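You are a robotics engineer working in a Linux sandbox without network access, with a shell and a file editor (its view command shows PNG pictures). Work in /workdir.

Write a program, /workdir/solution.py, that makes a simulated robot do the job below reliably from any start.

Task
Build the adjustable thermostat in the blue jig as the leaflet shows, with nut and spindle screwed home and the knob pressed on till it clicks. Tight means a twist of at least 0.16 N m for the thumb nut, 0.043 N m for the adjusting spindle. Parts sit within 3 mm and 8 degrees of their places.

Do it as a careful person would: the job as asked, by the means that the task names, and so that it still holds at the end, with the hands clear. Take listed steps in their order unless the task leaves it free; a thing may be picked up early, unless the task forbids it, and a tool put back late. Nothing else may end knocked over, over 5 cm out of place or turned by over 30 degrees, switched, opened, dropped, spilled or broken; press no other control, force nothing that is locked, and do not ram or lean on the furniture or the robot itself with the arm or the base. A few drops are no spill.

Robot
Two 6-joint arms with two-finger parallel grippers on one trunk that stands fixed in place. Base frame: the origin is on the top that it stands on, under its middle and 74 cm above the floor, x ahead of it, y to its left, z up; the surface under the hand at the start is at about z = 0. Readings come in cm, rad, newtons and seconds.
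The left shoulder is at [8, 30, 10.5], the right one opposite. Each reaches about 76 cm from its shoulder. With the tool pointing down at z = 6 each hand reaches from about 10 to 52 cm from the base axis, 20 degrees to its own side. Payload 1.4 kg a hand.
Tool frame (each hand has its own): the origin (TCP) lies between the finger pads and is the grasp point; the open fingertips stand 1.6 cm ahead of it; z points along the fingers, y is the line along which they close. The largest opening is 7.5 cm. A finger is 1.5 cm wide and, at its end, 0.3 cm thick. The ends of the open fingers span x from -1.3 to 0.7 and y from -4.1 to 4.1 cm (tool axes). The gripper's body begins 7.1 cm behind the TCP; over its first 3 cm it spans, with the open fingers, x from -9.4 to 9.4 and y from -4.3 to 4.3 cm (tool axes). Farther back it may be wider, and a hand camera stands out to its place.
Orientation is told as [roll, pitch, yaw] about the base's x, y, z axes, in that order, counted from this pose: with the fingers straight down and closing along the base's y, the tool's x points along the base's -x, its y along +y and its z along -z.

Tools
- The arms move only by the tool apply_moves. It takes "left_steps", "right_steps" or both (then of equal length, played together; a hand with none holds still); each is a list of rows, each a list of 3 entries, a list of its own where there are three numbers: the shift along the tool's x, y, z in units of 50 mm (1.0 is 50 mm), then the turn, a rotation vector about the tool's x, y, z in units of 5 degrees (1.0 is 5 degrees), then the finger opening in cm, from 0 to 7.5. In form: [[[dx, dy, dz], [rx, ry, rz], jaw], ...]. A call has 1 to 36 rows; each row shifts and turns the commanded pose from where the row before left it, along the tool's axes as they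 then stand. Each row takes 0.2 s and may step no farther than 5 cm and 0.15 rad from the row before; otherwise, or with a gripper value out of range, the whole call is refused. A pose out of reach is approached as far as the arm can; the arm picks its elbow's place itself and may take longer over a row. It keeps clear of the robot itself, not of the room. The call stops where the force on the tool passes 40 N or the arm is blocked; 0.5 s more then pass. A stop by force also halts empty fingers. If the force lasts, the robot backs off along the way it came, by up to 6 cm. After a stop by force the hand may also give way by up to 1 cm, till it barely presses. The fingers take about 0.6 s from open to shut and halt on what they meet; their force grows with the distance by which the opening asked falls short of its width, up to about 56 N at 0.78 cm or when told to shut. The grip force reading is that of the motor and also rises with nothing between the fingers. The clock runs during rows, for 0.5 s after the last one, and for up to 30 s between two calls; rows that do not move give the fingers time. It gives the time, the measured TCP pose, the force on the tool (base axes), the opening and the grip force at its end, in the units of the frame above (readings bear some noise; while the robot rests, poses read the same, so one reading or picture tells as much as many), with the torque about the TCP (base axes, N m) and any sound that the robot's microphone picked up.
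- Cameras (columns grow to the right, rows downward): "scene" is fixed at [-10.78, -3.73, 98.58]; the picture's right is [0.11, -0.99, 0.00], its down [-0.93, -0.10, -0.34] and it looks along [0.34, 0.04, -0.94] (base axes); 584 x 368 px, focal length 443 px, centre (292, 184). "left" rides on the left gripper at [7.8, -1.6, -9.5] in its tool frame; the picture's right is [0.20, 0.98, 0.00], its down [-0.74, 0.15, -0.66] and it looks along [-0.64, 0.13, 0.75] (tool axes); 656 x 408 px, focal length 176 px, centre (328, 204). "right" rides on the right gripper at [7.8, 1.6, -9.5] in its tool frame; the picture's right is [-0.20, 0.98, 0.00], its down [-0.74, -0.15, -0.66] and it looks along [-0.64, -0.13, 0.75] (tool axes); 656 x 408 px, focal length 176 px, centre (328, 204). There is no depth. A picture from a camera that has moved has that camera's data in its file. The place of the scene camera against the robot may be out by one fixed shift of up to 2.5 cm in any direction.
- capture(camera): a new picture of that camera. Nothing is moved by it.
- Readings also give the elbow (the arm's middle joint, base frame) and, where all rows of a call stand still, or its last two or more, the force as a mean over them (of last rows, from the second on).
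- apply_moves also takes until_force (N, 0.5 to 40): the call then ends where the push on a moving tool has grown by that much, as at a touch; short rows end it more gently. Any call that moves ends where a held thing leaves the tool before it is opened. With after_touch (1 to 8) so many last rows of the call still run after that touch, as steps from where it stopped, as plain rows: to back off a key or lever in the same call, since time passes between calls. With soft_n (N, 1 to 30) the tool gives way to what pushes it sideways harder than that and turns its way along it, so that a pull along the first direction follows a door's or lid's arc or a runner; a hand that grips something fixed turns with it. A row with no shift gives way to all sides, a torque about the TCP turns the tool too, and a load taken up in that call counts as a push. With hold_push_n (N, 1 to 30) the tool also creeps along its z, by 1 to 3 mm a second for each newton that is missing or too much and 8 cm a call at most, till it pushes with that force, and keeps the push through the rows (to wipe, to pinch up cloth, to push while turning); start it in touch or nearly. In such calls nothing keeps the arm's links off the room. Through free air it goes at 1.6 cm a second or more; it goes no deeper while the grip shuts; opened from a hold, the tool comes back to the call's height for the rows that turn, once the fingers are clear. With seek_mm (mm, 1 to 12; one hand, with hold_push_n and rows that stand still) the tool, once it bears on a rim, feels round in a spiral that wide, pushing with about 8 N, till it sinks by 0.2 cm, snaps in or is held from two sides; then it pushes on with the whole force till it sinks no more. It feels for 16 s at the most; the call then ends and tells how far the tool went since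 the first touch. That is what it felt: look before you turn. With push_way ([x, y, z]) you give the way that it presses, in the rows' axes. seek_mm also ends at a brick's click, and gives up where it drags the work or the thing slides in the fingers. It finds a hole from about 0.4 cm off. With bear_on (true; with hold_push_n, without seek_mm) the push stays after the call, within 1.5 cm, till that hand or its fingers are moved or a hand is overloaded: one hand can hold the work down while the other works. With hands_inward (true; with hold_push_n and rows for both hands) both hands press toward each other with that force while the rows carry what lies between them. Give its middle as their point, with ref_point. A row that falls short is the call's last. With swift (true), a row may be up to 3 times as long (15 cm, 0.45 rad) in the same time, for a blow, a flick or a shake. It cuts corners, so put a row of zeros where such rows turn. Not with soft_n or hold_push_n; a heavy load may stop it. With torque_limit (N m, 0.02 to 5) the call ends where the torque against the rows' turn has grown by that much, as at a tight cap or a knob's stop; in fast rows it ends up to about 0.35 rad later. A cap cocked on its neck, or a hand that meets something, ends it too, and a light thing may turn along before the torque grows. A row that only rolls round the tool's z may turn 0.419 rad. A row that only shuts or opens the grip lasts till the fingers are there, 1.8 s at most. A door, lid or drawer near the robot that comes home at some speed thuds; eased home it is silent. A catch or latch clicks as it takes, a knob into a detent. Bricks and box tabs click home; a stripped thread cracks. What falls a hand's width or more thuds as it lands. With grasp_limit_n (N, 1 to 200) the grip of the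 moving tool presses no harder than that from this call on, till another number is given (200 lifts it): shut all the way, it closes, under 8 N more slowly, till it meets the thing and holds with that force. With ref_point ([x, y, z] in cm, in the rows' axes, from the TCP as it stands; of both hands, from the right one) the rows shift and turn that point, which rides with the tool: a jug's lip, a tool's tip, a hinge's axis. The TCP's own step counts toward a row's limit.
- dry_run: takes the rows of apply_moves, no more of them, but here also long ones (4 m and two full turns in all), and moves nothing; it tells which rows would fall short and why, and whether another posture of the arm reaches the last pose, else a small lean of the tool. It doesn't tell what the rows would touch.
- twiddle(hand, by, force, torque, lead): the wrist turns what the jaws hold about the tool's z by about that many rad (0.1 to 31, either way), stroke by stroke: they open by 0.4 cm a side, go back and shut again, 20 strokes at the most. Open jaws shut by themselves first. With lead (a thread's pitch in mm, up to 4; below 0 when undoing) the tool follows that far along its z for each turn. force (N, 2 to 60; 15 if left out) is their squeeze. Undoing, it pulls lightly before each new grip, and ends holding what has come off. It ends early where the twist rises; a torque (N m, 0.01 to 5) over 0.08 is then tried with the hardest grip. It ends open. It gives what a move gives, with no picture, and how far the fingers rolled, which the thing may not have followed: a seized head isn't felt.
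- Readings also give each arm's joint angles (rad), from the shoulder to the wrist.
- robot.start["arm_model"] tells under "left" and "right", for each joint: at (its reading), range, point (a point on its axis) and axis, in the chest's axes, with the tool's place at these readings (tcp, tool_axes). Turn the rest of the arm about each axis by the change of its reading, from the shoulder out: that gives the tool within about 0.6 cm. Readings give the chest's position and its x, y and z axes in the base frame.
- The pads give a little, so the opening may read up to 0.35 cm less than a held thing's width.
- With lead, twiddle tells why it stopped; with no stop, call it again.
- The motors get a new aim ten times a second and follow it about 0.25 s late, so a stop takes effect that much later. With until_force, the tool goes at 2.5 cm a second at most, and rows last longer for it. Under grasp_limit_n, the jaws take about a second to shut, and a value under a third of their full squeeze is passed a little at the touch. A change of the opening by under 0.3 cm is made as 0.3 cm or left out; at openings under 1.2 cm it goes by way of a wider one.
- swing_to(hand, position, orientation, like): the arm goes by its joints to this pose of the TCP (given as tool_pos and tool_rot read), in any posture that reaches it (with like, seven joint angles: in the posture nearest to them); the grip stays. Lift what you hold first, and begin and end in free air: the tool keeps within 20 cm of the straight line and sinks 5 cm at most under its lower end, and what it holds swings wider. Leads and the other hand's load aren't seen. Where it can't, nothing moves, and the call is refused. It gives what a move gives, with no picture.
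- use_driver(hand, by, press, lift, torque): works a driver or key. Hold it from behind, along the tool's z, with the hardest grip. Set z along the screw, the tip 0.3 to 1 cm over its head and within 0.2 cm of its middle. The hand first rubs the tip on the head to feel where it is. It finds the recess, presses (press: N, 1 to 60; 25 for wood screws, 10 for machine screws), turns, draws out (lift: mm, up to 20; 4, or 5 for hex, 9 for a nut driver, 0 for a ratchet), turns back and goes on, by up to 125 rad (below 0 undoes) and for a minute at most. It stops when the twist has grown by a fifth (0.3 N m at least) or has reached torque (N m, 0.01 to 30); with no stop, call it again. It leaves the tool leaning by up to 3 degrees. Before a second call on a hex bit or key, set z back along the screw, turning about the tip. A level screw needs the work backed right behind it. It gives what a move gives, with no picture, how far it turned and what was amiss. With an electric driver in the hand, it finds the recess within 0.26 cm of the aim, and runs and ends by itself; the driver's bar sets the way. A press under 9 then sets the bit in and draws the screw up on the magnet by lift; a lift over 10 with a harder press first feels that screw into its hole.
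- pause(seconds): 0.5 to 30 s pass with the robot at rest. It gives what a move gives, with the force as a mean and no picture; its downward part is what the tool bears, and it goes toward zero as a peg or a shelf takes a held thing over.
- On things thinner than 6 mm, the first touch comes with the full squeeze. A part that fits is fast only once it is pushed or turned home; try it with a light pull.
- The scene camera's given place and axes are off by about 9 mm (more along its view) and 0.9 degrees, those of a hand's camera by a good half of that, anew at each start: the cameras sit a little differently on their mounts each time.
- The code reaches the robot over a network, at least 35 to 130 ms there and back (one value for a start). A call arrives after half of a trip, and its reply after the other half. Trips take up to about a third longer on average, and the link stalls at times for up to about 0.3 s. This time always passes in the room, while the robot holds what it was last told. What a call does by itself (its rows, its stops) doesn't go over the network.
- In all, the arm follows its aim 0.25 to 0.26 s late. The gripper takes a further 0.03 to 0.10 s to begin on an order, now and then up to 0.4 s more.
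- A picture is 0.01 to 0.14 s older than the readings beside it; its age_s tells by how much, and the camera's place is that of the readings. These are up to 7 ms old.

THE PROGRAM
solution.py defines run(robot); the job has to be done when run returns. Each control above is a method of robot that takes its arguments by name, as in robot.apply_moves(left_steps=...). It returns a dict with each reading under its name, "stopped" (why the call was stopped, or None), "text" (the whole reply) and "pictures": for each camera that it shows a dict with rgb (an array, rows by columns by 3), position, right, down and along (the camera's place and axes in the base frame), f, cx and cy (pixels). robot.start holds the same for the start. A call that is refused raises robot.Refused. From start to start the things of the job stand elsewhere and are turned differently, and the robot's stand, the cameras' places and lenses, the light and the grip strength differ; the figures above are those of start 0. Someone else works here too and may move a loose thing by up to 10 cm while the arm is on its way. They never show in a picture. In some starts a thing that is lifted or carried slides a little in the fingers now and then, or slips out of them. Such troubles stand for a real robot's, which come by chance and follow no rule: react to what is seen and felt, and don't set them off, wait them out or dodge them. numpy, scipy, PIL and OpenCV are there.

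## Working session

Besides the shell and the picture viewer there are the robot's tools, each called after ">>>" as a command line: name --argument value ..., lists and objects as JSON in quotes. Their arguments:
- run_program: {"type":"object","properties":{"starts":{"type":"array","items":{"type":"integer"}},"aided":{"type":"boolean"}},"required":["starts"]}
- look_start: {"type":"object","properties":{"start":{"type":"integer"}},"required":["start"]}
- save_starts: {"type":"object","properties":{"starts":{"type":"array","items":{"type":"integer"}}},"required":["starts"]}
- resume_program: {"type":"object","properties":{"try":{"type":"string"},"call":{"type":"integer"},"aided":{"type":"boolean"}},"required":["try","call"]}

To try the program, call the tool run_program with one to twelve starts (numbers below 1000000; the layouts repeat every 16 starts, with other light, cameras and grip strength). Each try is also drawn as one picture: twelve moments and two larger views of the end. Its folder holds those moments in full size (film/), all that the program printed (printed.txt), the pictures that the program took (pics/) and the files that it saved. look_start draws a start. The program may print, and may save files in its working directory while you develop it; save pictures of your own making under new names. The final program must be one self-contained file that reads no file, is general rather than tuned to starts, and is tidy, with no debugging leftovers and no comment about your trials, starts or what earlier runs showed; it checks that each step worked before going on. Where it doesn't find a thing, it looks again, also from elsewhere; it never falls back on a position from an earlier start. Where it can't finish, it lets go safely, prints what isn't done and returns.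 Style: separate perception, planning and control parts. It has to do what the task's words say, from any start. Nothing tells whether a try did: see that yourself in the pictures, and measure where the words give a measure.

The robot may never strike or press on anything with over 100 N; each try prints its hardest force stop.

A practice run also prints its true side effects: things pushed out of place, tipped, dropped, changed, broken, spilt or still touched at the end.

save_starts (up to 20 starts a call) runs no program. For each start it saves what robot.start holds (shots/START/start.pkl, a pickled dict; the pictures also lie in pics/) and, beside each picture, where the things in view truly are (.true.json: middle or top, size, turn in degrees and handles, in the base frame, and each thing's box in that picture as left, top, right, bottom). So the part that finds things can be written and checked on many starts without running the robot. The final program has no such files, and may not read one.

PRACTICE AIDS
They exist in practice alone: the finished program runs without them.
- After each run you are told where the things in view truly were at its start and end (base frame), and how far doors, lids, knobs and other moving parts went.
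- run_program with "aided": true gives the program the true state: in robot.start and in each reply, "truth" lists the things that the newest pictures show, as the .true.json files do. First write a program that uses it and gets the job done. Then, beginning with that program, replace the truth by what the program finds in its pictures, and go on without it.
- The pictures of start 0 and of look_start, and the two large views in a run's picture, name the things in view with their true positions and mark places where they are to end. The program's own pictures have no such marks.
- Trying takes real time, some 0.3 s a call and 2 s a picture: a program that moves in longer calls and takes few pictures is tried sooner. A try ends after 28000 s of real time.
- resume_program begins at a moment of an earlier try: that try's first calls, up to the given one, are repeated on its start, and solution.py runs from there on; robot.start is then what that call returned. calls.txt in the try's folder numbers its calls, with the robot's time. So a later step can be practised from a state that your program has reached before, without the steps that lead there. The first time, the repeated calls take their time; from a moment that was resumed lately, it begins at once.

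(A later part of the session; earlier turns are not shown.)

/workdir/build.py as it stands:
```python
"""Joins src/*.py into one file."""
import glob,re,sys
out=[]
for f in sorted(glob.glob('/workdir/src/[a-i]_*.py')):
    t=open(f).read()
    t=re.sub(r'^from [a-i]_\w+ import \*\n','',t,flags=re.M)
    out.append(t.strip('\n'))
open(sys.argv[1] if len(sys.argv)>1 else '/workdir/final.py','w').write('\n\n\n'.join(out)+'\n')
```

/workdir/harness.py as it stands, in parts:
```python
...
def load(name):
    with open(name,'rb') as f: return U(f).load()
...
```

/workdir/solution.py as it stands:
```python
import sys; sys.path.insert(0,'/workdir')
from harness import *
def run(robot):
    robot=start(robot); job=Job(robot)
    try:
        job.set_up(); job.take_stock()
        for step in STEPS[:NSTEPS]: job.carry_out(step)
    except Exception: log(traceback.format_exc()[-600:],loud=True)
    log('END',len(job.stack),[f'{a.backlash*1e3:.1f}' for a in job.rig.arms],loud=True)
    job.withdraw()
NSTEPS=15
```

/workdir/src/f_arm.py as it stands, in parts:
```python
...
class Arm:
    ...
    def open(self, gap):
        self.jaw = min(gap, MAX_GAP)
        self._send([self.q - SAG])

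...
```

```bash
cd /workdir && sed -n 301,560p src/i_job.py
```

```text
    def lower(self, arm, step, goal, watchers):
        """Takes the load from just over the guide's mouth down to where it is let go; tells whether it got there."""
        part, entry = arm.load, self.mouth(step)[2]
        rest = entry - 0.3 - step.release
        for height in np.linspace(entry - 0.3, step.release, int(rest / 0.9 + 1.8)) if rest > 0.15 else [step.release]:
            sideways = 0.035 if height > entry - 0.5 else 0.06
            tolerance = np.array([sideways, sideways, 0.07, 0.045, 0.045, 1.3 * YAW_AIM.get(part.name, 0.1)])
            arm.settle(part, goal(height), tolerance, 4)
            self.loosen(part)
            self.scene.look(*watchers)
            if self.height_of(part) > max(height + 0.17, entry - 0.3) or self.height_of(part) > height + 0.4:
                return False
        return True

    def thread_on(self, arm, step, spin):
        """Brings the load over the guide and down along it; gives the arms that watch."""
        part, entry, yaw, aside = arm.load, self.mouth(step)[2], YAW_AIM.get(step.name, 0.1), ASIDE[0]

        def goal(height):
            return self.on_guide(step, height, height > step.release) @ pose((*aside, 0)) @ spin

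        def hand_at(height):
            return goal(height) @ inverse(part.local)
        self.go_over(arm, hand_at(step.clear), (2.5, 1.8, 1.2))
        rim = carry(self.on_guide(step, entry), [(0.5 * np.cos(a), 0.5 * np.sin(a), z) for a in QUARTERS for z in (-0.3, 0.3)])
        low = part.shape.edges[part.shape.edges[:, 2] < 0.65, :3]
        sights = np.vstack([rim, carry(goal(entry + 0.2), low[::len(low) // 12])])
        watchers = self.watch(arm, sights, [hand_at(entry + 0.2), hand_at(step.release)])
        self.scene.look(*watchers)
        rough, fine = np.array([0.07, 0.07, 0.1, 0.018, 0.018, yaw]), np.array([0.025, 0.025, 0.07, 0.035, 0.035, yaw])
        self.servo(arm, part, lambda: goal(step.clear + 0.8), rough, watchers, 1)
        self.check_load(arm, watchers)
        for height in np.arange(step.clear + 0.3, entry + 0.5, -0.9):
            self.servo(arm, part, lambda: goal(height), rough, watchers, 2)
        for aside in ASIDE:
            for tries in (2, 4):
                if self.servo(arm, part, lambda: goal(entry + 0.16), fine, watchers, tries):
                    break
                if self.height_of(part) > entry + 0.6:
                    raise Mishap(f"something is in the way of the {part.name}")
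            if self.lower(arm, step, goal, watchers):
                return watchers
            self.servo(arm, part, lambda: goal(entry + 0.5), rough, watchers, 1)
            self.loosen(part)
            self.check_load(arm, watchers)
        raise Setback(f"the {part.name} does not go onto the {step.guide}")

    def mount(self, arm, step, spin):
        """Threads the load on, after a setback anew with the other hand looking from elsewhere."""
        for tries_left in (2, 1, 0):
            try:
                return self.thread_on(arm, step, spin)
            except Setback as setback:
                if isinstance(setback, Mishap) or arm.gap < 0.12 or not tries_left:
                    raise
                print(f"Trying again to thread the {step.name} on: {setback}.")
            self.park(self.rig.other(arm))
            if self.height_of(arm.load) < step.clear + 0.5:
                self.rise(arm, step.clear + 1.5 - self.height_of(arm.load))

    def press_home(self, arm, step, spin, watchers):
        """Pushes the load on, harder and harder; tells whether it has clicked."""
        part, sounds = arm.load, self.rig.sounds
        sounds.clear()
        arm.shut(200.0)
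        for force in [*range(4, 37, 3)] * 2:
            hand = self.on_guide(step, max(self.height_of(part), step.seat + 0.1) - 0.05) @ spin @ inverse(part.local)
            with contextlib.suppress(Setback):
                arm.push(part.place, force, arm.posture(hand)[0])
            self.loosen(part)
            self.scene.look(*watchers)
            if any("snap" in sound or "click" in sound for sound in sounds):
                arm.relax()
                return True
        arm.relax()
        return False

    def wind(self, arm, thread, commands, idle, stride):
        """Turns the grip along the commands, till the twist has twice been well over the idle readings."""
        taut, row = 0, 1
        while row < len(commands) and taut < 2:
            rows = commands[row:row + stride]
            twist, row = arm.trace(rows), row + stride
            rise = twist - np.median(idle) if idle else 0.0
            taut = taut + 1 if rise > thread.twist else 0
            if rise > 0.5 * thread.twist:
                stride = 1
            else:
                idle.append(twist)
        return taut == 2

    def screw_home(self, part, step):
        thread, width = THREADS[part.name], CONTACTS[part.name][0][3]

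        def hand(lift=0.0):
            return self.on_guide(step, self.height_of(part) + thread.bite + TIP + lift) @ pose(rotation=TOOL_DOWN)
        arm, turns = self.planner.stroke(hand())
        tip, top, idle = Frame(pose(TIP * UP), arm.hand), part.shape.box[1, 2] - thread.bite, []
        self.park(self.rig.other(arm))
        arm.open(width + 1.2)
        self.go_over(arm, hand() @ turns[0], top + np.array([2.0, 1.5, 1.0]))
        for lift in np.arange(top + 0.5, 0.5, -1.0):
            self.servo(arm, tip, lambda: hand(lift) @ turns[0] @ tip.local, ROUGH, [arm], 2)
        for _ in range(20):
            self.servo(arm, tip, lambda: hand() @ turns[0] @ tip.local, GRIPPING * [1, 1.3, 2, 1.7, 1, 4], [arm])
            to_go = self.height_of(part) - thread.home
            arm.shut(thread.grip)
            sinks = np.linspace(0, 0.6 * thread.pitch, len(turns))
            postures = arm.posture(np.array([hand(-sink) @ turned for sink, turned in zip(sinks, turns)]))[0]
            commands = arm.led(postures) + arm.yielding(postures, part.place, HOLD_DOWN)
            tight = self.wind(arm, thread, commands, idle, 2 if to_go < 0.16 else 4 if to_go < 0.3 else 8)
            arm.trace([arm.q - SAG])
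            arm.open(width + 1.2)
            self.scene.rest(part, self.on_guide(step, thread.home + max(to_go - 0.4 * thread.pitch, -0.05)), 0.03, 0, self.stack[0])
            self.belief.widen(part, spread((0, 0, 0.1), (0.02, 0.02, 0)))
            self.loosen(part)
            self.scene.look(arm)
            if tight and self.height_of(part) < thread.home + 0.2:
                self.rise(arm, top + 1.5)
                return True
            row = np.abs(postures[:, 5] - arm.q[5]).argmin()
            arm.trace(arm.led(arm.posture(hand(0.1) @ turns[max(row, 1)::-1])[0]))
            arm.relax()
            self.scene.look(arm)
        raise Setback(f"the {part.name} does not come tight")

    # ---- the steps ----

    def examine(self, part, views, arm):
        """Measures a part near its seat, from more sides if the views will not do; tells how well it shows."""
        seat, enough = part.world, SEEN_SEATED.get(part.name, 0.62)
        sights = carry(seat, part.shape.edges[::len(part.shape.edges) // 20, :3])
        for extra in range(4):
            if extra:
                sides = unit([(view.camera.place - part.middle) * [1, 1, 0] for view in views])
                with contextlib.suppress(Setback):
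                    self.park(self.rig.other(arm))
                self.go_and_see(arm, sights, (8, 13), (0.3, 0.9),
                                merit=lambda towards: -((towards @ sides.T) ** 2).mean(1) - 0.5 * (towards @ sides.T).max(1))
                views = views + self.scene.frozen_views(arm)
            fit = self.scene.measure(part, seat, views)
            if fit.match(part, faint=True) > enough and fit.seen(part, faint=True) > (100 if part.name == "pin" else 50):
                break
        lead = 15 + 0.12 * fit.seen(part, faint=True)
        return self.scene.relocate(part, views, fit, pose(part.middle), OFF_SEAT, lead).match(part, faint=True) / enough

    def check_seat(self, part, step, watchers):
        """Makes sure that the part sits in its place; if not, it counts as loose again."""
        shown = self.examine(part, self.scene.frozen_views(*watchers), watchers[-1])
        if shown < 0.9:
            self.lose(part)
            if self.search(part.name, 13.0, LIKELY + 0.1):
                raise Setback(f"the {part.name} has not stayed on its seat")
            if shown < 0.7:
                raise Setback(f"the {part.name} is not to be seen on its seat")
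            self.scene.parts.append(part)
        miss = twist_between(self.on_guide(step, step.seat), part.world)
        yaw = 0.0 if part.name in (*ROUND, "tube") else miss[5] / (0.055 if part.name == "bimetal" else 0.09)
        if np.abs([*miss[:3] / 0.27, tilt_of(inverse(self.foot) @ part.world) / 0.11, yaw]).max() > 1:
            raise Setback(f"the {part.name} sits askew")

    def fit_part(self, step):
        """Takes the step's part to its seat, by way of the table if one grip will not do; tells whether it is there."""
        part = self.locate(step.name)
        goal, rise = self.on_guide(step, step.release), max(step.clear, STUD_TOP) + 1.0 - step.release
        self.park(*self.rig.arms)
        way = self.planner.transfer(part, part.world, goal, rise)
        if not way:
            way = self.planner.relay(part, goal, rise)
            if not way:
                raise Setback(f"no grip takes the {part.name} to its seat")
            self.pick(part, way)
            self.set_down(way.arm, way.goal)
            return False
        arm, spin = way.arm, inverse(goal) @ way.goal
        self.pick(part, way)
        watchers = self.mount(arm, step, spin)
        loose = step.name == "knob" and not self.press_home(arm, step, spin, watchers)
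        self.let_go(arm, self.on_guide(step, step.seat) @ spin, 0.04, self.stack[0] if self.stack else self.scene.fixtures["jig"])
        with contextlib.suppress(Setback):
            self.rise(arm, rise + 0.5)
        if loose:
            raise Setback("the knob does not click")
        self.check_seat(part, step, watchers)
        self.stack.append(part)
        return True

    def keep_pin(self):
        """Makes sure that the pin still stands in its cup, and sets it in anew if not."""
        pin, step = next(part for part in self.stack if part.name == "pin"), STEPS[2]
        self.stack.remove(pin)
        try:
            self.check_seat(pin, step, sorted(self.rig.arms, key=lambda arm: -np.linalg.norm(arm.foot.place - pin.place)))
            self.stack.append(pin)
        except Setback as setback:
            print(f"Setting the pin in anew: {setback}.")
            self.carry_out(step)

    def free_hands(self):
        """Puts back what a hand still holds, and lifts the hands clear of the work."""
        for arm in self.rig.arms:
            with contextlib.suppress(Setback):
                if arm.load and arm.gap > 0.12:
                    self.rise(arm, 4.5)
                    self.park(self.rig.other(arm))
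                    spot = next(self.planner.free_spots(arm.load, "upright", arm.load.place))
                    self.set_down(arm, pose((*spot[:2, 3], 0), yaw_of(arm.load.world)) if self.source is None else self.source)
            if arm.load:
                self.lose(arm.load)
                arm.load = None
            with contextlib.suppress(Setback):
                if not arm.jaw:
                    arm.open(arm.gap + 0.7)
                if arm.hand.place[2] < 12:
                    self.rise(arm, 4.5)

    def persist(self, what, action):
        """Repeats an action till it works, freeing the hands after each setback."""
        self.planner.whim = 0.0
        for _ in range(7):
            try:
                if action():
                    return
            except Setback as setback:
                print(f"Trying again to {what}: {setback}.")
                self.planner.whim += 0.15
                self.free_hands()
        raise Failure(f"it was not possible to {what}")

    def carry_out(self, step):
        if step.name == "brass":      # the last moment at which the pin can be got at
            self.keep_pin()
        self.persist(f"fit the {step.name}", lambda: self.fit_part(step))
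        if step.name in THREADS:
            self.persist(f"screw the {step.name} home", lambda: self.screw_home(self.stack[-1], step))

    def withdraw(self):
        self.free_hands()
        for arm in self.rig.arms * 2:
            with contextlib.suppress(Setback):
                self.park(arm)


def run(robot):
    job, steps = Job(robot), list(STEPS)
    try:
        job.set_up()
        job.take_stock()
        while steps:
            job.carry_out(steps[0])
            steps.pop(0)
        print("The thermostat is built.")
    except (Setback, Failure) as reason:
        print(f"Stopped, as {reason}. Not done: {', '.join(step.name for step in steps)}.")
    job.withdraw()
```

```bash
cd /workdir && python3 build.py solution.py && python3 -c "import solution"
```

```text
(no output)
```

>>> run_program --starts '[16,23,25,26]'

```text
start 16: the program ran to its end; ended at 2305 s after 2398 calls; force stops 0; side effects: none; picture: runs/030_start16/film.png
truly, at the start (base frame, cm): thermostat bracket middle [39.5, 21.9, 2.1], turned 18.0 degrees; bimetal strip middle [25.4, 30.6, 1.8], turned -95.0 degrees; ceramic push pin middle [41.7, 2.5, 0.7], turned 40.0 degrees; square ceramic tube middle [16.6, -17.5, 1.0], turned -41.0 degrees; ceramic spacer middle [31.2, -9.3, 1.9], turned -90.0 degrees; copper contact blade middle [30.6, 30.4, 1.6], turned -86.0 degrees; ceramic spacer middle [25.5, -8.9, 2.7], turned -93.0 degrees; brass contact blade middle [35.0, 31.1, 1.4], turned -91.0 degrees; ceramic spacer middle [25.5, -13.4, 2.7], turned -90.0 degrees; steel bridge middle [39.8, 31.7, 1.8], turned -88.0 degrees; washer middle [34.1, -5.9, 1.7], turned -85.0 degrees; red stop ring middle [30.3, -13.4, 2.6], turned -90.0 degrees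; thumb nut middle [30.7, 19.0, 0.6], turned -135.0 degrees; adjusting spindle middle [37.9, 6.4, 0.9], turned 70.0 degrees; black knob middle [15.3, -11.0, 0.9], turned -88.0 degrees; stiff-lead thermostat middle [37.6, -31.2, 4.7], turned -84.0 degrees
truly, at the end (base frame, cm): thermostat bracket middle [27.5, 11.0, 4.0], turned -91.0 degrees; bimetal strip middle [27.5, 11.3, 2.8], turned -91.0 degrees; ceramic spacer middle [27.5, 13.0, 4.3], turned 36.0 degrees; copper contact blade middle [27.6, 12.8, 3.3], turned -89.0 degrees; ceramic spacer middle [27.6, 13.0, 3.6], turned -44.0 degrees; brass contact blade middle [27.6, 12.3, 3.8], turned -88.0 degrees; ceramic spacer middle [27.6, 13.1, 2.8], turned 92.0 degrees; steel bridge middle [27.5, 10.6, 5.0], turned -91.0 degrees; red stop ring middle [27.5, 10.3, 7.6], turned 98.0 degrees; thumb nut middle [27.5, 13.1, 5.6], turned -116.0 degrees; adjusting spindle middle [27.5, 10.3, 6.6], turned -45.0 degrees; black knob middle [27.5, 10.3, 8.7], turned -60.0 degrees; thermostat leaflet middle [57.0, 19.5, 13.3], turned -93.0 degrees; stiff-lead thermostat middle [37.6, -31.2, 4.7], turned -84.0 degrees; stiff-lead thermostat middle [37.6, -37.3, 4.7], turned -103.0 degrees; stiff-lead thermostat middle [31.4, -31.1, 4.7], turned -77.0 degrees
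The thermostat is built.

start 23: the program ran to its end; ended at 2325 s after 4990 calls; force stops 0; side effects: none; picture: runs/030_start23/film.png
truly, at the start (base frame, cm): thermostat bracket middle [11.8, 5.9, 2.1], turned -4.0 degrees; bimetal strip middle [19.5, 20.5, 1.8], turned -84.0 degrees; ceramic push pin middle [37.0, 1.1, 0.7], turned -6.0 degrees; square ceramic tube middle [33.6, 14.5, 1.0], turned -137.0 degrees; ceramic spacer middle [20.5, -14.6, 2.7], turned -90.0 degrees; copper contact blade middle [23.2, 19.8, 1.6], turned -91.0 degrees; ceramic spacer middle [29.3, -22.0, 1.9], turned -92.0 degrees; brass contact blade middle [28.6, 21.5, 1.4], turned -90.0 degrees; ceramic spacer middle [23.7, -18.7, 1.9], turned -119.0 degrees; steel bridge middle [34.2, 22.0, 1.8], turned -86.0 degrees; washer middle [30.6, -16.8, 1.7], turned -107.0 degrees; red stop ring middle [25.3, -23.4, 2.6], turned -90.0 degrees; thumb nut middle [40.6, -19.8, 0.6], turned -171.0 degrees; adjusting spindle middle [16.5, -24.5, 0.9], turned 51.0 degrees; black knob middle [19.8, -32.4, 0.9], turned -50.0 degrees; stiff-lead thermostat middle [32.6, -41.2, 4.7], turned -84.0 degrees
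truly, at the end (base frame, cm): thermostat bracket middle [22.5, 1.0, 4.0], turned -90.0 degrees; bimetal strip middle [22.6, 1.2, 2.8], turned -87.0 degrees; ceramic spacer middle [22.5, 3.0, 2.8], turned 163.0 degrees; copper contact blade middle [22.5, 2.8, 3.3], turned -89.0 degrees; ceramic spacer middle [22.5, 3.0, 4.3], turned -18.0 degrees; brass contact blade middle [22.5, 2.3, 3.8], turned -89.0 degrees; ceramic spacer middle [22.5, 3.0, 3.6], turned -133.0 degrees; steel bridge middle [22.5, 0.6, 5.0], turned -90.0 degrees; red stop ring middle [25.3, -23.4, 2.6], turned -90.0 degrees; thumb nut middle [22.5, 3.1, 5.6], turned -168.0 degrees; adjusting spindle middle [16.5, -24.5, 0.9], turned 51.0 degrees; black knob middle [19.8, -32.4, 0.9], turned -50.0 degrees; stiff-lead thermostat middle [32.6, -41.2, 4.7], turned -84.0 degrees; stiff-lead thermostat middle [26.4, -41.1, 4.7], turned -77.0 degrees; thermostat leaflet middle [56.1, 3.9, 13.3], turned -86.0 degrees; stiff-lead thermostat middle [20.2, -41.0, 4.7], turned -94.0 degrees
Trying again to fit the spindle: no grip takes the spindle to its seat.
Trying again to fit the spindle: no grip takes the spindle to its seat.
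Trying again to fit the spindle: no grip takes the spindle to its seat.
Trying again to fit the spindle: no grip takes the spindle to its seat.
Trying again to fit the spindle: no grip takes the spindle to its seat.
Trying again to fit the spindle: no grip takes the spindle to its seat.
Trying again to fit the spindle: no grip takes the spindle to its seat.
Stopped, as it was not possible to fit the spindle. Not done: spindle, ring, knob.

start 25: the program ran to its end; ended at 2363 s after 2717 calls; force stops 0; side effects: none; picture: runs/030_start25/film.png
truly, at the start (base frame, cm): thermostat bracket middle [1.9, 10.0, 2.1], turned 148.0 degrees; bimetal strip middle [19.4, 35.8, 1.8], turned -83.0 degrees; square ceramic tube middle [38.7, -11.7, 1.0], turned -129.0 degrees; ceramic spacer middle [20.5, 0.4, 2.7], turned -90.0 degrees; copper contact blade middle [25.2, 34.9, 1.6], turned -93.0 degrees; ceramic spacer middle [22.9, -3.6, 1.9], turned -97.0 degrees; brass contact blade middle [28.8, 36.0, 1.4], turned -88.0 degrees; ceramic spacer middle [20.6, -8.5, 2.7], turned -95.0 degrees; steel bridge middle [34.5, 36.5, 1.8], turned -84.0 degrees; washer middle [26.6, -2.9, 1.7], turned -87.0 degrees; red stop ring middle [25.3, -8.4, 2.6], turned -90.0 degrees; thumb nut middle [31.2, -18.3, 0.6], turned 124.0 degrees; adjusting spindle middle [37.0, 6.5, 0.9], turned -153.0 degrees; black knob middle [9.3, 0.3, 0.9], turned -96.0 degrees; thermostat leaflet middle [52.1, 24.6, 13.3], turned -88.0 degrees; stiff-lead thermostat middle [32.6, -32.3, 4.7], turned -103.0 degrees
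truly, at the end (base frame, cm): thermostat bracket middle [22.5, 16.0, 4.0], turned -90.0 degrees; bimetal strip middle [22.5, 16.2, 2.8], turned -90.0 degrees; ceramic spacer middle [22.5, 18.1, 2.8], turned -32.0 degrees; copper contact blade middle [22.6, 17.8, 3.3], turned -91.0 degrees; ceramic spacer middle [22.6, 18.1, 3.6], turned -159.0 degrees; brass contact blade middle [22.5, 17.4, 3.8], turned -91.0 degrees; ceramic spacer middle [22.6, 18.1, 4.3], turned 37.0 degrees; steel bridge middle [22.5, 15.6, 5.0], turned -90.0 degrees; red stop ring middle [22.5, 15.3, 7.6], turned -60.0 degrees; thumb nut middle [22.5, 18.1, 5.6], turned -153.0 degrees; adjusting spindle middle [22.5, 15.3, 6.6], turned 45.0 degrees; black knob middle [22.5, 15.3, 8.7], turned -67.0 degrees; thermostat leaflet middle [52.1, 24.6, 13.3], turned -88.0 degrees; stiff-lead thermostat middle [32.6, -32.3, 4.7], turned -103.0 degrees; stiff-lead thermostat middle [32.6, -26.2, 4.7], turned -84.0 degrees; stiff-lead thermostat middle [26.4, -32.4, 4.7], turned -97.0 degrees
The thermostat is built.

start 26: the program ran to its end; ended at 2350 s after 2629 calls; force stops 0; side effects: none; picture: runs/030_start26/film.png
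truly, at the start (base frame, cm): thermostat bracket middle [19.0, -8.1, 2.1], turned 37.0 degrees; bimetal strip middle [25.4, 20.8, 1.8], turned -90.0 degrees; ceramic push pin middle [32.1, 8.8, 0.7], turned 169.0 degrees; square ceramic tube middle [45.7, -11.3, 1.0], turned 134.0 degrees; ceramic spacer middle [25.5, -14.6, 2.7], turned -90.0 degrees; copper contact blade middle [28.8, 20.9, 1.6], turned -91.0 degrees; ceramic spacer middle [35.0, -19.3, 1.9], turned -84.0 degrees; brass contact blade middle [33.5, 21.1, 1.4], turned -94.0 degrees; ceramic spacer middle [25.5, -19.0, 2.7], turned -89.0 degrees; steel bridge middle [38.3, 21.5, 1.8], turned -99.0 degrees; washer middle [31.4, -15.5, 1.7], turned -96.0 degrees; red stop ring middle [30.3, -23.4, 2.6], turned -90.0 degrees; thumb nut middle [35.4, 12.8, 0.6], turned 50.0 degrees; adjusting spindle middle [46.5, 5.2, 0.9], turned -80.0 degrees; black knob middle [36.0, -7.5, 0.9], turned 116.0 degrees; stiff-lead thermostat middle [37.6, -41.2, 4.7], turned -84.0 degrees
truly, at the end (base frame, cm): thermostat bracket middle [27.5, 1.0, 4.0], turned -90.0 degrees; bimetal strip middle [27.6, 1.2, 2.8], turned -87.0 degrees; ceramic spacer middle [27.6, 3.0, 2.8], turned -134.0 degrees; copper contact blade middle [27.6, 2.8, 3.3], turned -91.0 degrees; ceramic spacer middle [27.6, 3.0, 3.6], turned 24.0 degrees; brass contact blade middle [27.6, 2.3, 3.8], turned -90.0 degrees; ceramic spacer middle [27.5, 3.0, 4.3], turned 5.0 degrees; steel bridge middle [27.5, 0.6, 5.0], turned -90.0 degrees; washer middle [27.5, 3.1, 4.9], turned 64.0 degrees; red stop ring middle [27.5, 0.3, 7.6], turned 53.0 degrees; thumb nut middle [27.5, 3.1, 5.6], turned -98.0 degrees; adjusting spindle middle [27.5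, 0.3, 6.6], turned -163.0 degrees; black knob middle [27.5, 0.3, 8.7], turned 145.0 degrees; stiff-lead thermostat middle [37.6, -41.2, 4.7], turned -84.0 degrees; stiff-lead thermostat middle [31.4, -41.1, 4.7], turned -77.0 degrees; stiff-lead thermostat middle [37.6, -47.3, 4.7], turned -103.0 degrees
Trying again to fit the bracket: the bracket is not where it was.
Trying again to fit the washer: the right arm was stopped: stopped in row 2 (right hand): the held thing left the tool; the commanded pose is now the measured one.
The thermostat is built.
```

```bash
cd /workdir && cp solution.py old/solution_030.py && cat t40.py && ls runs/029_start7 runs/030_start23 | head -50
```

```text
from harness import *
import h_plan
class R:
    Refused=Exception; start={}; calls=0
    def dry_run(s,**k): return {'text':''}
ROBOT[0]=None
import harness
fake=R(); harness.ROBOT[0]=fake
for f in sys.argv[1:]:
  for n in range(0,12):
    try: job=load(f'runs/{f}/ck_{n}.pkl')[0]
    except Exception as e: continue
    step=STEPS[n]; part=job.loose(step.name); pl=job.planner
    for a in job.rig.arms:
        a.q=PARKED.copy(); a.hand.local=a.hand_pose(a.q)
    goal, rise = job.on_guide(step, step.release), max(step.clear, STUD_TOP) + 1.0 - step.release
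    way=pl.transfer(part,part.world,goal,rise)
    if not way: print(f,step.name,'no way'); continue
    arm=way.arm; spin=inverse(goal)@way.goal; part.parent,part.local,arm.load=arm.hand,inverse(way.hold),part
    hand_at=lambda h: job.on_guide(step,h)@spin@way.hold
    arm.q=arm.posture(raised(hand_at(step.clear),2.5))[0]; arm.hand.local=arm.hand_pose(arm.q); entry=job.mouth(step)[2]
    rim = carry(job.on_guide(step, entry), [(0.5 * np.cos(a), 0.5 * np.sin(a), z) for a in QUARTERS for z in (-0.3, 0.3)])
    other=job.rig.other(arm); out=[]
    for dist,el,am in (((10,22),(0.15,0.9),2.5),((10,22),(0.15,0.9),1.0),((10,22),(0.15,0.9),0),((20,32),(0.1,0.9),2.5),((20,32),(0.1,0.9),1.0)):
        h_plan.ARM_MARGIN=am
        r=pl.viewpoint(other,rim,dist,el,company=[hand_at(entry+.2),hand_at(step.release)])
        out.append('   None   ' if r is None else '%4.1f/%4.1f '%(lambda d:(np.linalg.norm(d),d[2]))((other.hand_pose(r[-1])@other.camera.local)[:3,3]-rim.mean(0)))
    h_plan.ARM_MARGIN=2.5
    print(f[4:],f'{step.name:8}',arm.side[0],arm.hand.world[:2,0].round(1),*out,flush=True)
runs/029_start7:
calls.txt
ck_0.pkl
ck_1.pkl
ck_2.pkl
ck_3.pkl
ck_4.pkl
ck_5.pkl
ck_6.pkl
ck_7.pkl
ck_8.pkl
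ck_9.pkl
ck_r1612.pkl
dbg
film
film.png
log.txt
pics
printed.txt
scenery.pkl
solution.py
stills.pkl

runs/030_start23:
calls.txt
film
film.png
pics
printed.txt
solution.py
```

View /workdir/runs/030_start23/film.png

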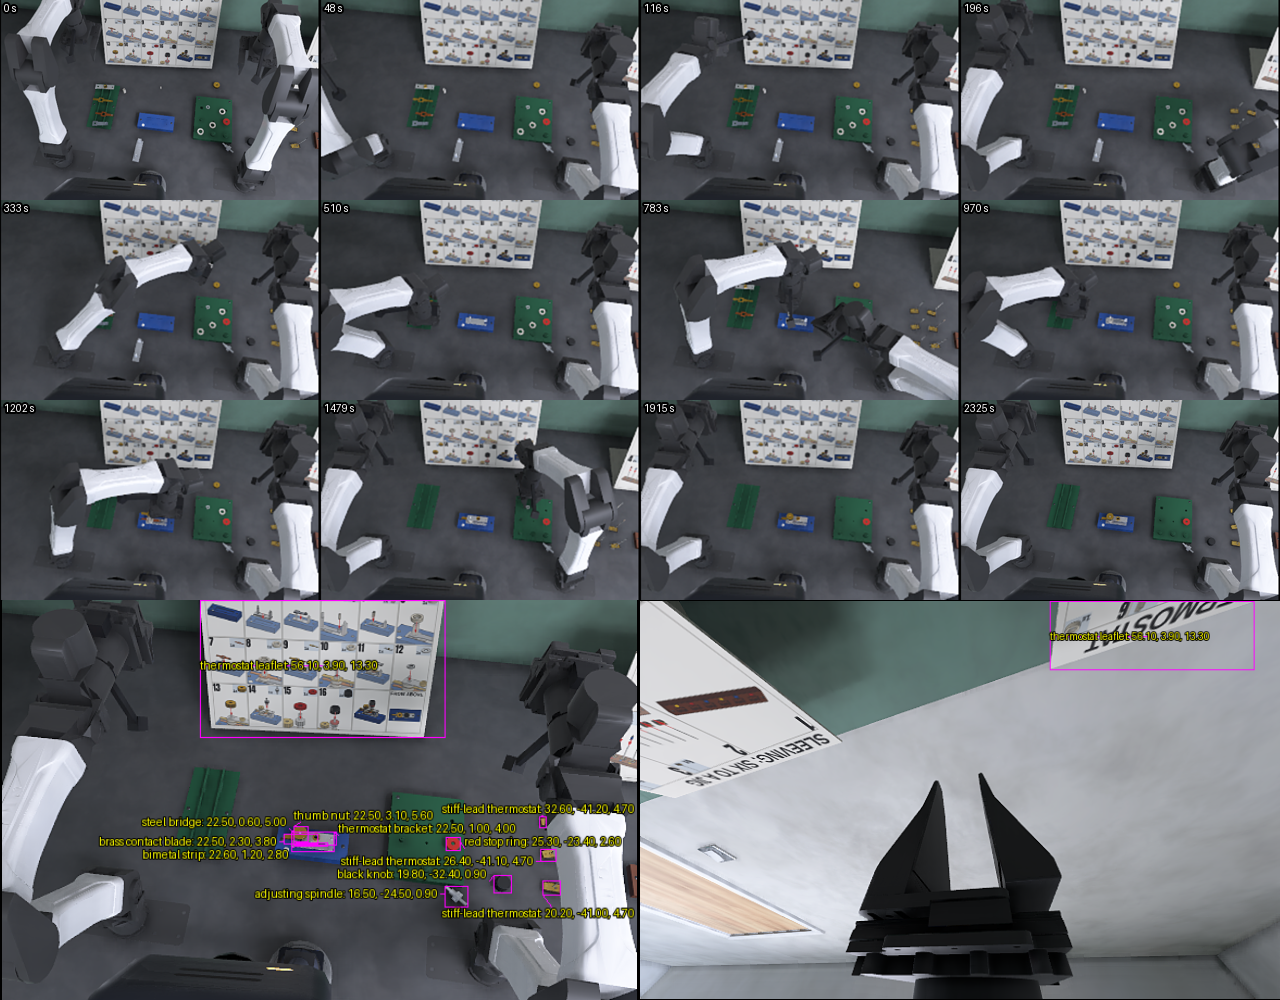

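```bash
cd /workdir && grep -h "transfer spindle\|transfer knob" runs/*/log.txt | cut -c1-220 | tail -40; ls runs | tr '\n' ' '; sed -n 3500,3510p runs/030_start23/calls.txt | cut -c1-300
```

```text
[1212 2199s] transfer spindle [ 27.53 -28.24   0.91] 0.0s None
[1243 2231s] transfer spindle [ 27.54 -28.29   0.9 ] 0.0s None
[1243 2231s] transfer spindle [18.05 -7.16  0.9 ] 0.1s 1.84 right contact [ 0.34 -0.    2.26] toolz [-0.36  0.45 -0.82] toolx [ 0.51 -0.64 -0.57] [ 0.55 -0.15  0.82]
[1243 2231s] transfer spindle [ 27.54 -28.29   0.9 ] 0.1s None
[1243 2231s] transfer spindle [19.72 -6.17  0.9 ] 0.1s 1.83 right contact [ 0.36 -0.    2.29] toolz [ 0.05  0.5  -0.87] toolx [-0.08 -0.86 -0.5 ] [ 0.48 -0.13  0.87]
[1243 2231s] transfer spindle [ 27.54 -28.29   0.9 ] 0.0s None
[1243 2231s] transfer spindle [34.05 -4.86  0.9 ] 0.2s 1.84 right contact [0.34 0.   2.26] toolz [-0.23  0.52 -0.82] toolx [ 0.33 -0.75 -0.57] [ 0.55 -0.15  0.82]
[1243 2232s] transfer spindle [ 27.54 -28.29   0.9 ] 0.1s None
[1243 2232s] transfer spindle [22.04 -5.23  0.9 ] 0.1s 1.86 right contact [0.36 0.   2.29] toolz [ 0.33  0.38 -0.87] toolx [-0.57 -0.65 -0.5 ] [ 0.48 -0.13  0.87]
[1243 2232s] transfer spindle [ 27.54 -28.29   0.9 ] 0.0s None
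[1243 2232s] transfer spindle [18.63 -5.1   0.9 ] 0.1s 1.82 right contact [ 0.34 -0.    2.26] toolz [-0.34  0.46 -0.82] toolx [ 0.48 -0.66 -0.57] [ 0.55 -0.15  0.82]
[1243 2232s] transfer spindle [ 27.54 -28.29   0.9 ] 0.0s None
[1243 2232s] transfer spindle [36.51 -2.89  0.9 ] 0.1s 1.88 right contact [ 0.34 -0.    2.26] toolz [ 0.25  0.52 -0.82] toolx [-0.35 -0.74 -0.57] [ 0.55 -0.15  0.82]
[1243 2232s] transfer spindle [ 27.54 -28.29   0.9 ] 0.0s None
[1243 2232s] transfer spindle [ 17.42 -12.58   0.9 ] 0.1s 1.76 left contact [ 0.39 -0.    2.36] toolz [-0.16 -0.3  -0.94] toolx [ 0.43  0.83 -0.34] [0.33 0.09 0.94]
[1243 2232s] transfer spindle [ 27.54 -28.29   0.9 ] 0.1s 0.65 right contact [0.36 0.   2.71] toolz [ 0.46  0.19 -0.87] toolx [-0.8  -0.33 -0.5 ] [-0.4  -0.77 -0.5 ]
[1243 2232s] transfer spindle [36.99 -1.88  0.9 ] 0.1s 1.88 right contact [ 0.34 -0.    2.26] toolz [ 0.24  0.52 -0.82] toolx [-0.35 -0.74 -0.57] [ 0.55 -0.15  0.82]
[1243 2232s] transfer spindle [ 27.54 -28.29   0.9 ] 0.0s None
[1243 2232s] transfer spindle [19.58 -5.43  0.9 ] 0.1s 1.85 right contact [ 0.34 -0.    2.26] toolz [ 0.51  0.26 -0.82] toolx [-0.73 -0.37 -0.57] [ 0.55 -0.15  0.82]
[1243 2232s] transfer spindle [ 27.54 -28.29   0.9 ] 0.0s None
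[1243 2232s] transfer spindle [33.97 -3.77  0.9 ] 0.1s 1.94 left contact [0.34 0.   2.26] toolz [-0.37 -0.43 -0.82] toolx [-0.53 -0.62  0.57] [-0.28  0.5  -0.82]
[1243 2233s] transfer spindle [ 27.54 -28.29   0.9 ] 0.1s 1.09 right contact [0.36 0.   2.71] toolz [ 0.46  0.19 -0.87] toolx [-0.8  -0.33 -0.5 ] [-0.57 -0.66 -0.5 ]
[1243 2233s] transfer spindle [19.83 -5.69  0.9 ] 0.1s 1.96 left contact [ 0.3 -0.   2.2] toolz [ 0.25 -0.66 -0.71] toolx [-0.25  0.66 -0.71] [0.68 0.18 0.71]
[1243 2233s] transfer spindle [ 27.54 -28.29   0.9 ] 0.1s 1.06 right contact [0.36 0.   2.71] toolz [ 0.46  0.19 -0.87] toolx [-0.8  -0.33 -0.5 ] [ 0.31 -0.81 -0.5 ]
[1287 2263s] transfer spindle [33.92 -3.78  0.9 ] 0.1s 1.96 left contact [0.34 0.   2.26] toolz [-0.37 -0.44 -0.81] toolx [-0.53 -0.62  0.58] [-0.29  0.49 -0.82]
[1608 3172s] transfer knob [ 42.62 -31.51   0.  ] 0.0s 2.05 right contact [0.3  0.   0.34] toolz [ 0.16  0.   -0.99] toolx [-0.99  0.   -0.16] [-0.5  -0.85 -0.17]
[1361 2428s] transfer spindle [ 40.56 -18.4    0.91] 0.2s 1.72 right contact [ 0.32 -0.    2.23] toolz [-0.04  0.64 -0.76] toolx [ 0.05 -0.76 -0.65] [ 0.61 -0.18  0.77]
[1184 2227s] transfer spindle [ 13.96 -38.03   0.9 ] 0.0s 1.94 right contact [ 0.34 -0.    2.26] toolz [ 0.25  0.51 -0.82] toolx [0.36 0.74 0.57] [-0.57  0.02 -0.82]
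[1500 2790s] transfer knob [ 41.98 -15.61  -0.01] 0.0s 2.07 right contact [-0.   0.   0.3] toolz [-0.01 -0.   -1.  ] toolx [ 0. -1.  0.] [-0.73 -0.69  0.01]
[1853 2218s] transfer spindle [11.84 -4.66  0.92] 1.7s 17 0 1.51 right contact [0.38 0.   2.32] toolz [-0.38  0.18 -0.91] toolx [-0.82  0.39  0.42] [-0.3  -0.29 -0.91]
[2197 2899s] transfer knob [ 33.29 -25.48   0.02] 0.8s 10 0 1.84 right contact [0.29 0.08 0.34] toolz [ 0.16  0.05 -0.99] toolx [-0.95 -0.26 -0.16] [-0.5  -0.85 -0.17]
[1801 2171s] transfer spindle [ 40.52 -18.43   0.9 ] 2.4s 20 0 1.34 right contact [0.32 0.   2.23] toolz [-0.03  0.65 -0.76] toolx [ 0.04 -0.76 -0.65] [-0.32  0.57  0.76]
[2235 2700s] transfer knob [31.94  2.68  0.01] 5.6s 42 0 1.73 left contact [ 0.  -0.   0.3] toolz [-0.02  0.   -1.  ] toolx [-0.86 -0.5   0.01] [-0.52 -0.85 -0.  ]
[1945 2610s] transfer spindle [ 36.12 -14.94   0.92] 0.6s 5 0 1.31 right contact [0.38 0.   2.32] toolz [-0.33  0.26 -0.91] toolx [-0.72  0.55  0.42] [-0.3  -0.29 -0.91]
[2282 3333s] transfer knob [32.2   4.23  0.04] 2.3s 20 0 1.87 left contact [-0.  -0.   0.3] toolz [-0.02 -0.   -1.  ] toolx [-0.71  0.71  0.02] [-0.5   0.87 -0.  ]
[1822 2246s] transfer spindle [32.92 17.52  0.92] 2.0s 18 0 1.77 right contact [ 0.3 -0.   2.2] toolz [ 0.07  0.71 -0.71] toolx [-0.07 -0.7  -0.71] [-0.5   0.5   0.71]
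[2211 2954s] transfer knob [ 9.67 13.51 -0.  ] 2.6s 22 0 1.84 left contact [-0.   0.   0.3] toolz [ 0. -0. -1.] toolx [-0.87  0.5  -0.  ] [-0.49  0.87  0.01]
[1809 2071s] transfer spindle [40.26  8.66  0.91] 1.5s 12 0 1.73 left contact [0.32 0.   2.23] toolz [ 0.53 -0.37 -0.76] toolx [-0.62  0.44 -0.65] [-0.33 -0.56  0.76]
[1870 2100s] transfer spindle [46.47  9.76  0.9 ] 3.4s 29 0 1.58 left contact [0.32 0.   2.23] toolz [ 0.54  0.35 -0.77] toolx [-0.64 -0.41 -0.64] [0.62 0.17 0.77]
[2210 2693s] transfer knob [33.76 -4.24  0.02] 2.4s 23 0 1.87 right contact [0.21 0.21 0.34] toolz [ 0.1   0.12 -0.99] toolx [-0.7  -0.7  -0.16] [-0.5  -0.85 -0.17]
002_start1 003_start0 004_start0 005_start0 006_start0 007_start0 008_start0 009_start0 009_start5 010_start5 011_start5 011_start7 012_start5 013_start5 014_start5 015_start5 016_start5 017_start5 018_start5 019_start5 020_start0 020_start1 020_start2 020_start3 020_start4 020_start6 020_start7 020_start8 021_start12 021_start2 022_start0 022_start1 022_start12 022_start14 022_start15 022_start3 022_start7 022_start9 023_start3 025_start9 026_start10 026_start11 026_start12 026_start13 026_start14 026_start2 026_start3 026_start4 026_start5 026_start6 026_start7 026_start8 027_start3 027_start8 028_start4 029_start0 029_start12 029_start14 029_start2 029_start3 029_start5 029_start7 029_start9 030_start16 030_start23 030_start25 030_start26 3500 2084.9 s dry_run
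3501 2085.0 s dry_run
3502 2085.2 s dry_run
3503 2085.3 s dry_run
3504 2085.5 s dry_run
3505 2085.6 s dry_run
3506 2085.8 s dry_run
3507 2085.9 s dry_run
3508 2086.1 s dry_run
3509 2086.2 s dry_run
3510 2086.4 s dry_run
```

```bash
cd /workdir; python3 - <<'E'
import json,glob,re
for k in range(16):
    f=glob.glob(f'shots/{k}/**/*scene*.true.json',recursive=True)
    if not f: continue
    t=json.load(open(f[0])); t=t if isinstance(t,list) else t.get('things',t)
    print(k,[(x['name'].split()[-1],[round(v,1) for v in x['centre'][:2]],round(x['yaw'])) for x in t if x['name'].split()[-1] in('spindle','knob','nut','bracket','pin','tube')])
E
```

```text
0 [('bracket', [39.5, 21.9], 18), ('pin', [41.7, 2.5], 40), ('nut', [30.7, 19.0], -135), ('spindle', [37.9, 6.4], 70), ('knob', [15.3, -11.0], -88)]
1 [('bracket', [16.3, 1.2], -23), ('pin', [37.7, -7.9], 139), ('tube', [35.8, 18.3], 12), ('nut', [43.2, 4.9], 73), ('spindle', [32.9, -32.9], 58), ('knob', [42.4, -31.6], 43)]
2 [('bracket', [12.1, 0.4], 0), ('pin', [37.1, 17.5], -155), ('tube', [23.5, 16.0], -2), ('spindle', [37.2, -16.3], 143), ('knob', [31.4, 4.2], -24)]
3 [('bracket', [41.6, -24.5], -58), ('nut', [14.4, -24.2], 17), ('spindle', [32.3, 15.4], 85), ('knob', [9.4, 13.3], 143)]
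4 [('bracket', [9.9, 12.4], 90), ('tube', [28.0, -19.0], 158), ('nut', [31.0, 4.5], 163), ('spindle', [32.0, 17.4], 108), ('knob', [39.0, -20.9], -50)]
5 [('bracket', [43.5, -3.5], -86), ('nut', [22.9, 10.3], 13), ('spindle', [39.3, 9.8], -35), ('knob', [34.6, -4.3], 62)]
6 [('bracket', [41.9, -8.8], -61), ('nut', [44.7, -0.7], 144), ('spindle', [18.7, 11.2], -52), ('knob', [33.3, -5.9], 63)]
7 [('bracket', [11.8, 5.9], -4), ('pin', [37.0, 1.1], -6), ('tube', [33.6, 14.5], -137), ('nut', [40.6, -19.8], -171), ('spindle', [16.5, -24.5], 51), ('knob', [19.8, -32.4], -50)]
8 [('bracket', [37.3, -7.5], 107), ('nut', [11.4, 14.1], -165), ('spindle', [29.2, 11.3], 179), ('knob', [35.9, 2.7], 101)]
9 [('bracket', [1.9, 10.0], 148), ('tube', [38.7, -11.7], -129), ('nut', [31.2, -18.3], 124), ('spindle', [37.0, 6.5], -153), ('knob', [9.3, 0.3], -96)]
10 [('bracket', [19.0, -8.1], 37), ('tube', [45.7, -11.3], 134), ('nut', [35.4, 12.8], 50), ('spindle', [46.5, 5.2], -80), ('knob', [36.0, -7.5], 116)]
11 [('bracket', [35.7, -8.3], 36), ('tube', [30.7, -15.9], -103), ('nut', [41.1, -23.1], -102), ('spindle', [42.1, 3.2], 46), ('knob', [34.8, -1.1], -49)]
12 [('bracket', [13.9, 14.2], -22), ('tube', [40.4, 15.5], -71), ('nut', [35.3, -2.1], 121), ('spindle', [13.9, -5.5], 155), ('knob', [33.5, -25.1], -126)]
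13 [('bracket', [10.0, -4.6], -2), ('pin', [34.7, 11.5], -55), ('tube', [37.3, -21.4], -70), ('nut', [32.5, -28.0], -27), ('spindle', [16.1, 8.4], 73), ('knob', [9.1, -13.4], 29)]
14 [('bracket', [39.3, -5.3], 77), ('pin', [27.2, -35.7], 1), ('nut', [17.1, -14.2], 88), ('spindle', [41.7, -20.1], 5), ('knob', [32.4, 3.0], -165)]
15 [('bracket', [9.0, -14.8], -143), ('tube', [28.7, -20.7], -144), ('nut', [26.2, -42.2], -170), ('knob', [41.5, -14.9], -77)]
```

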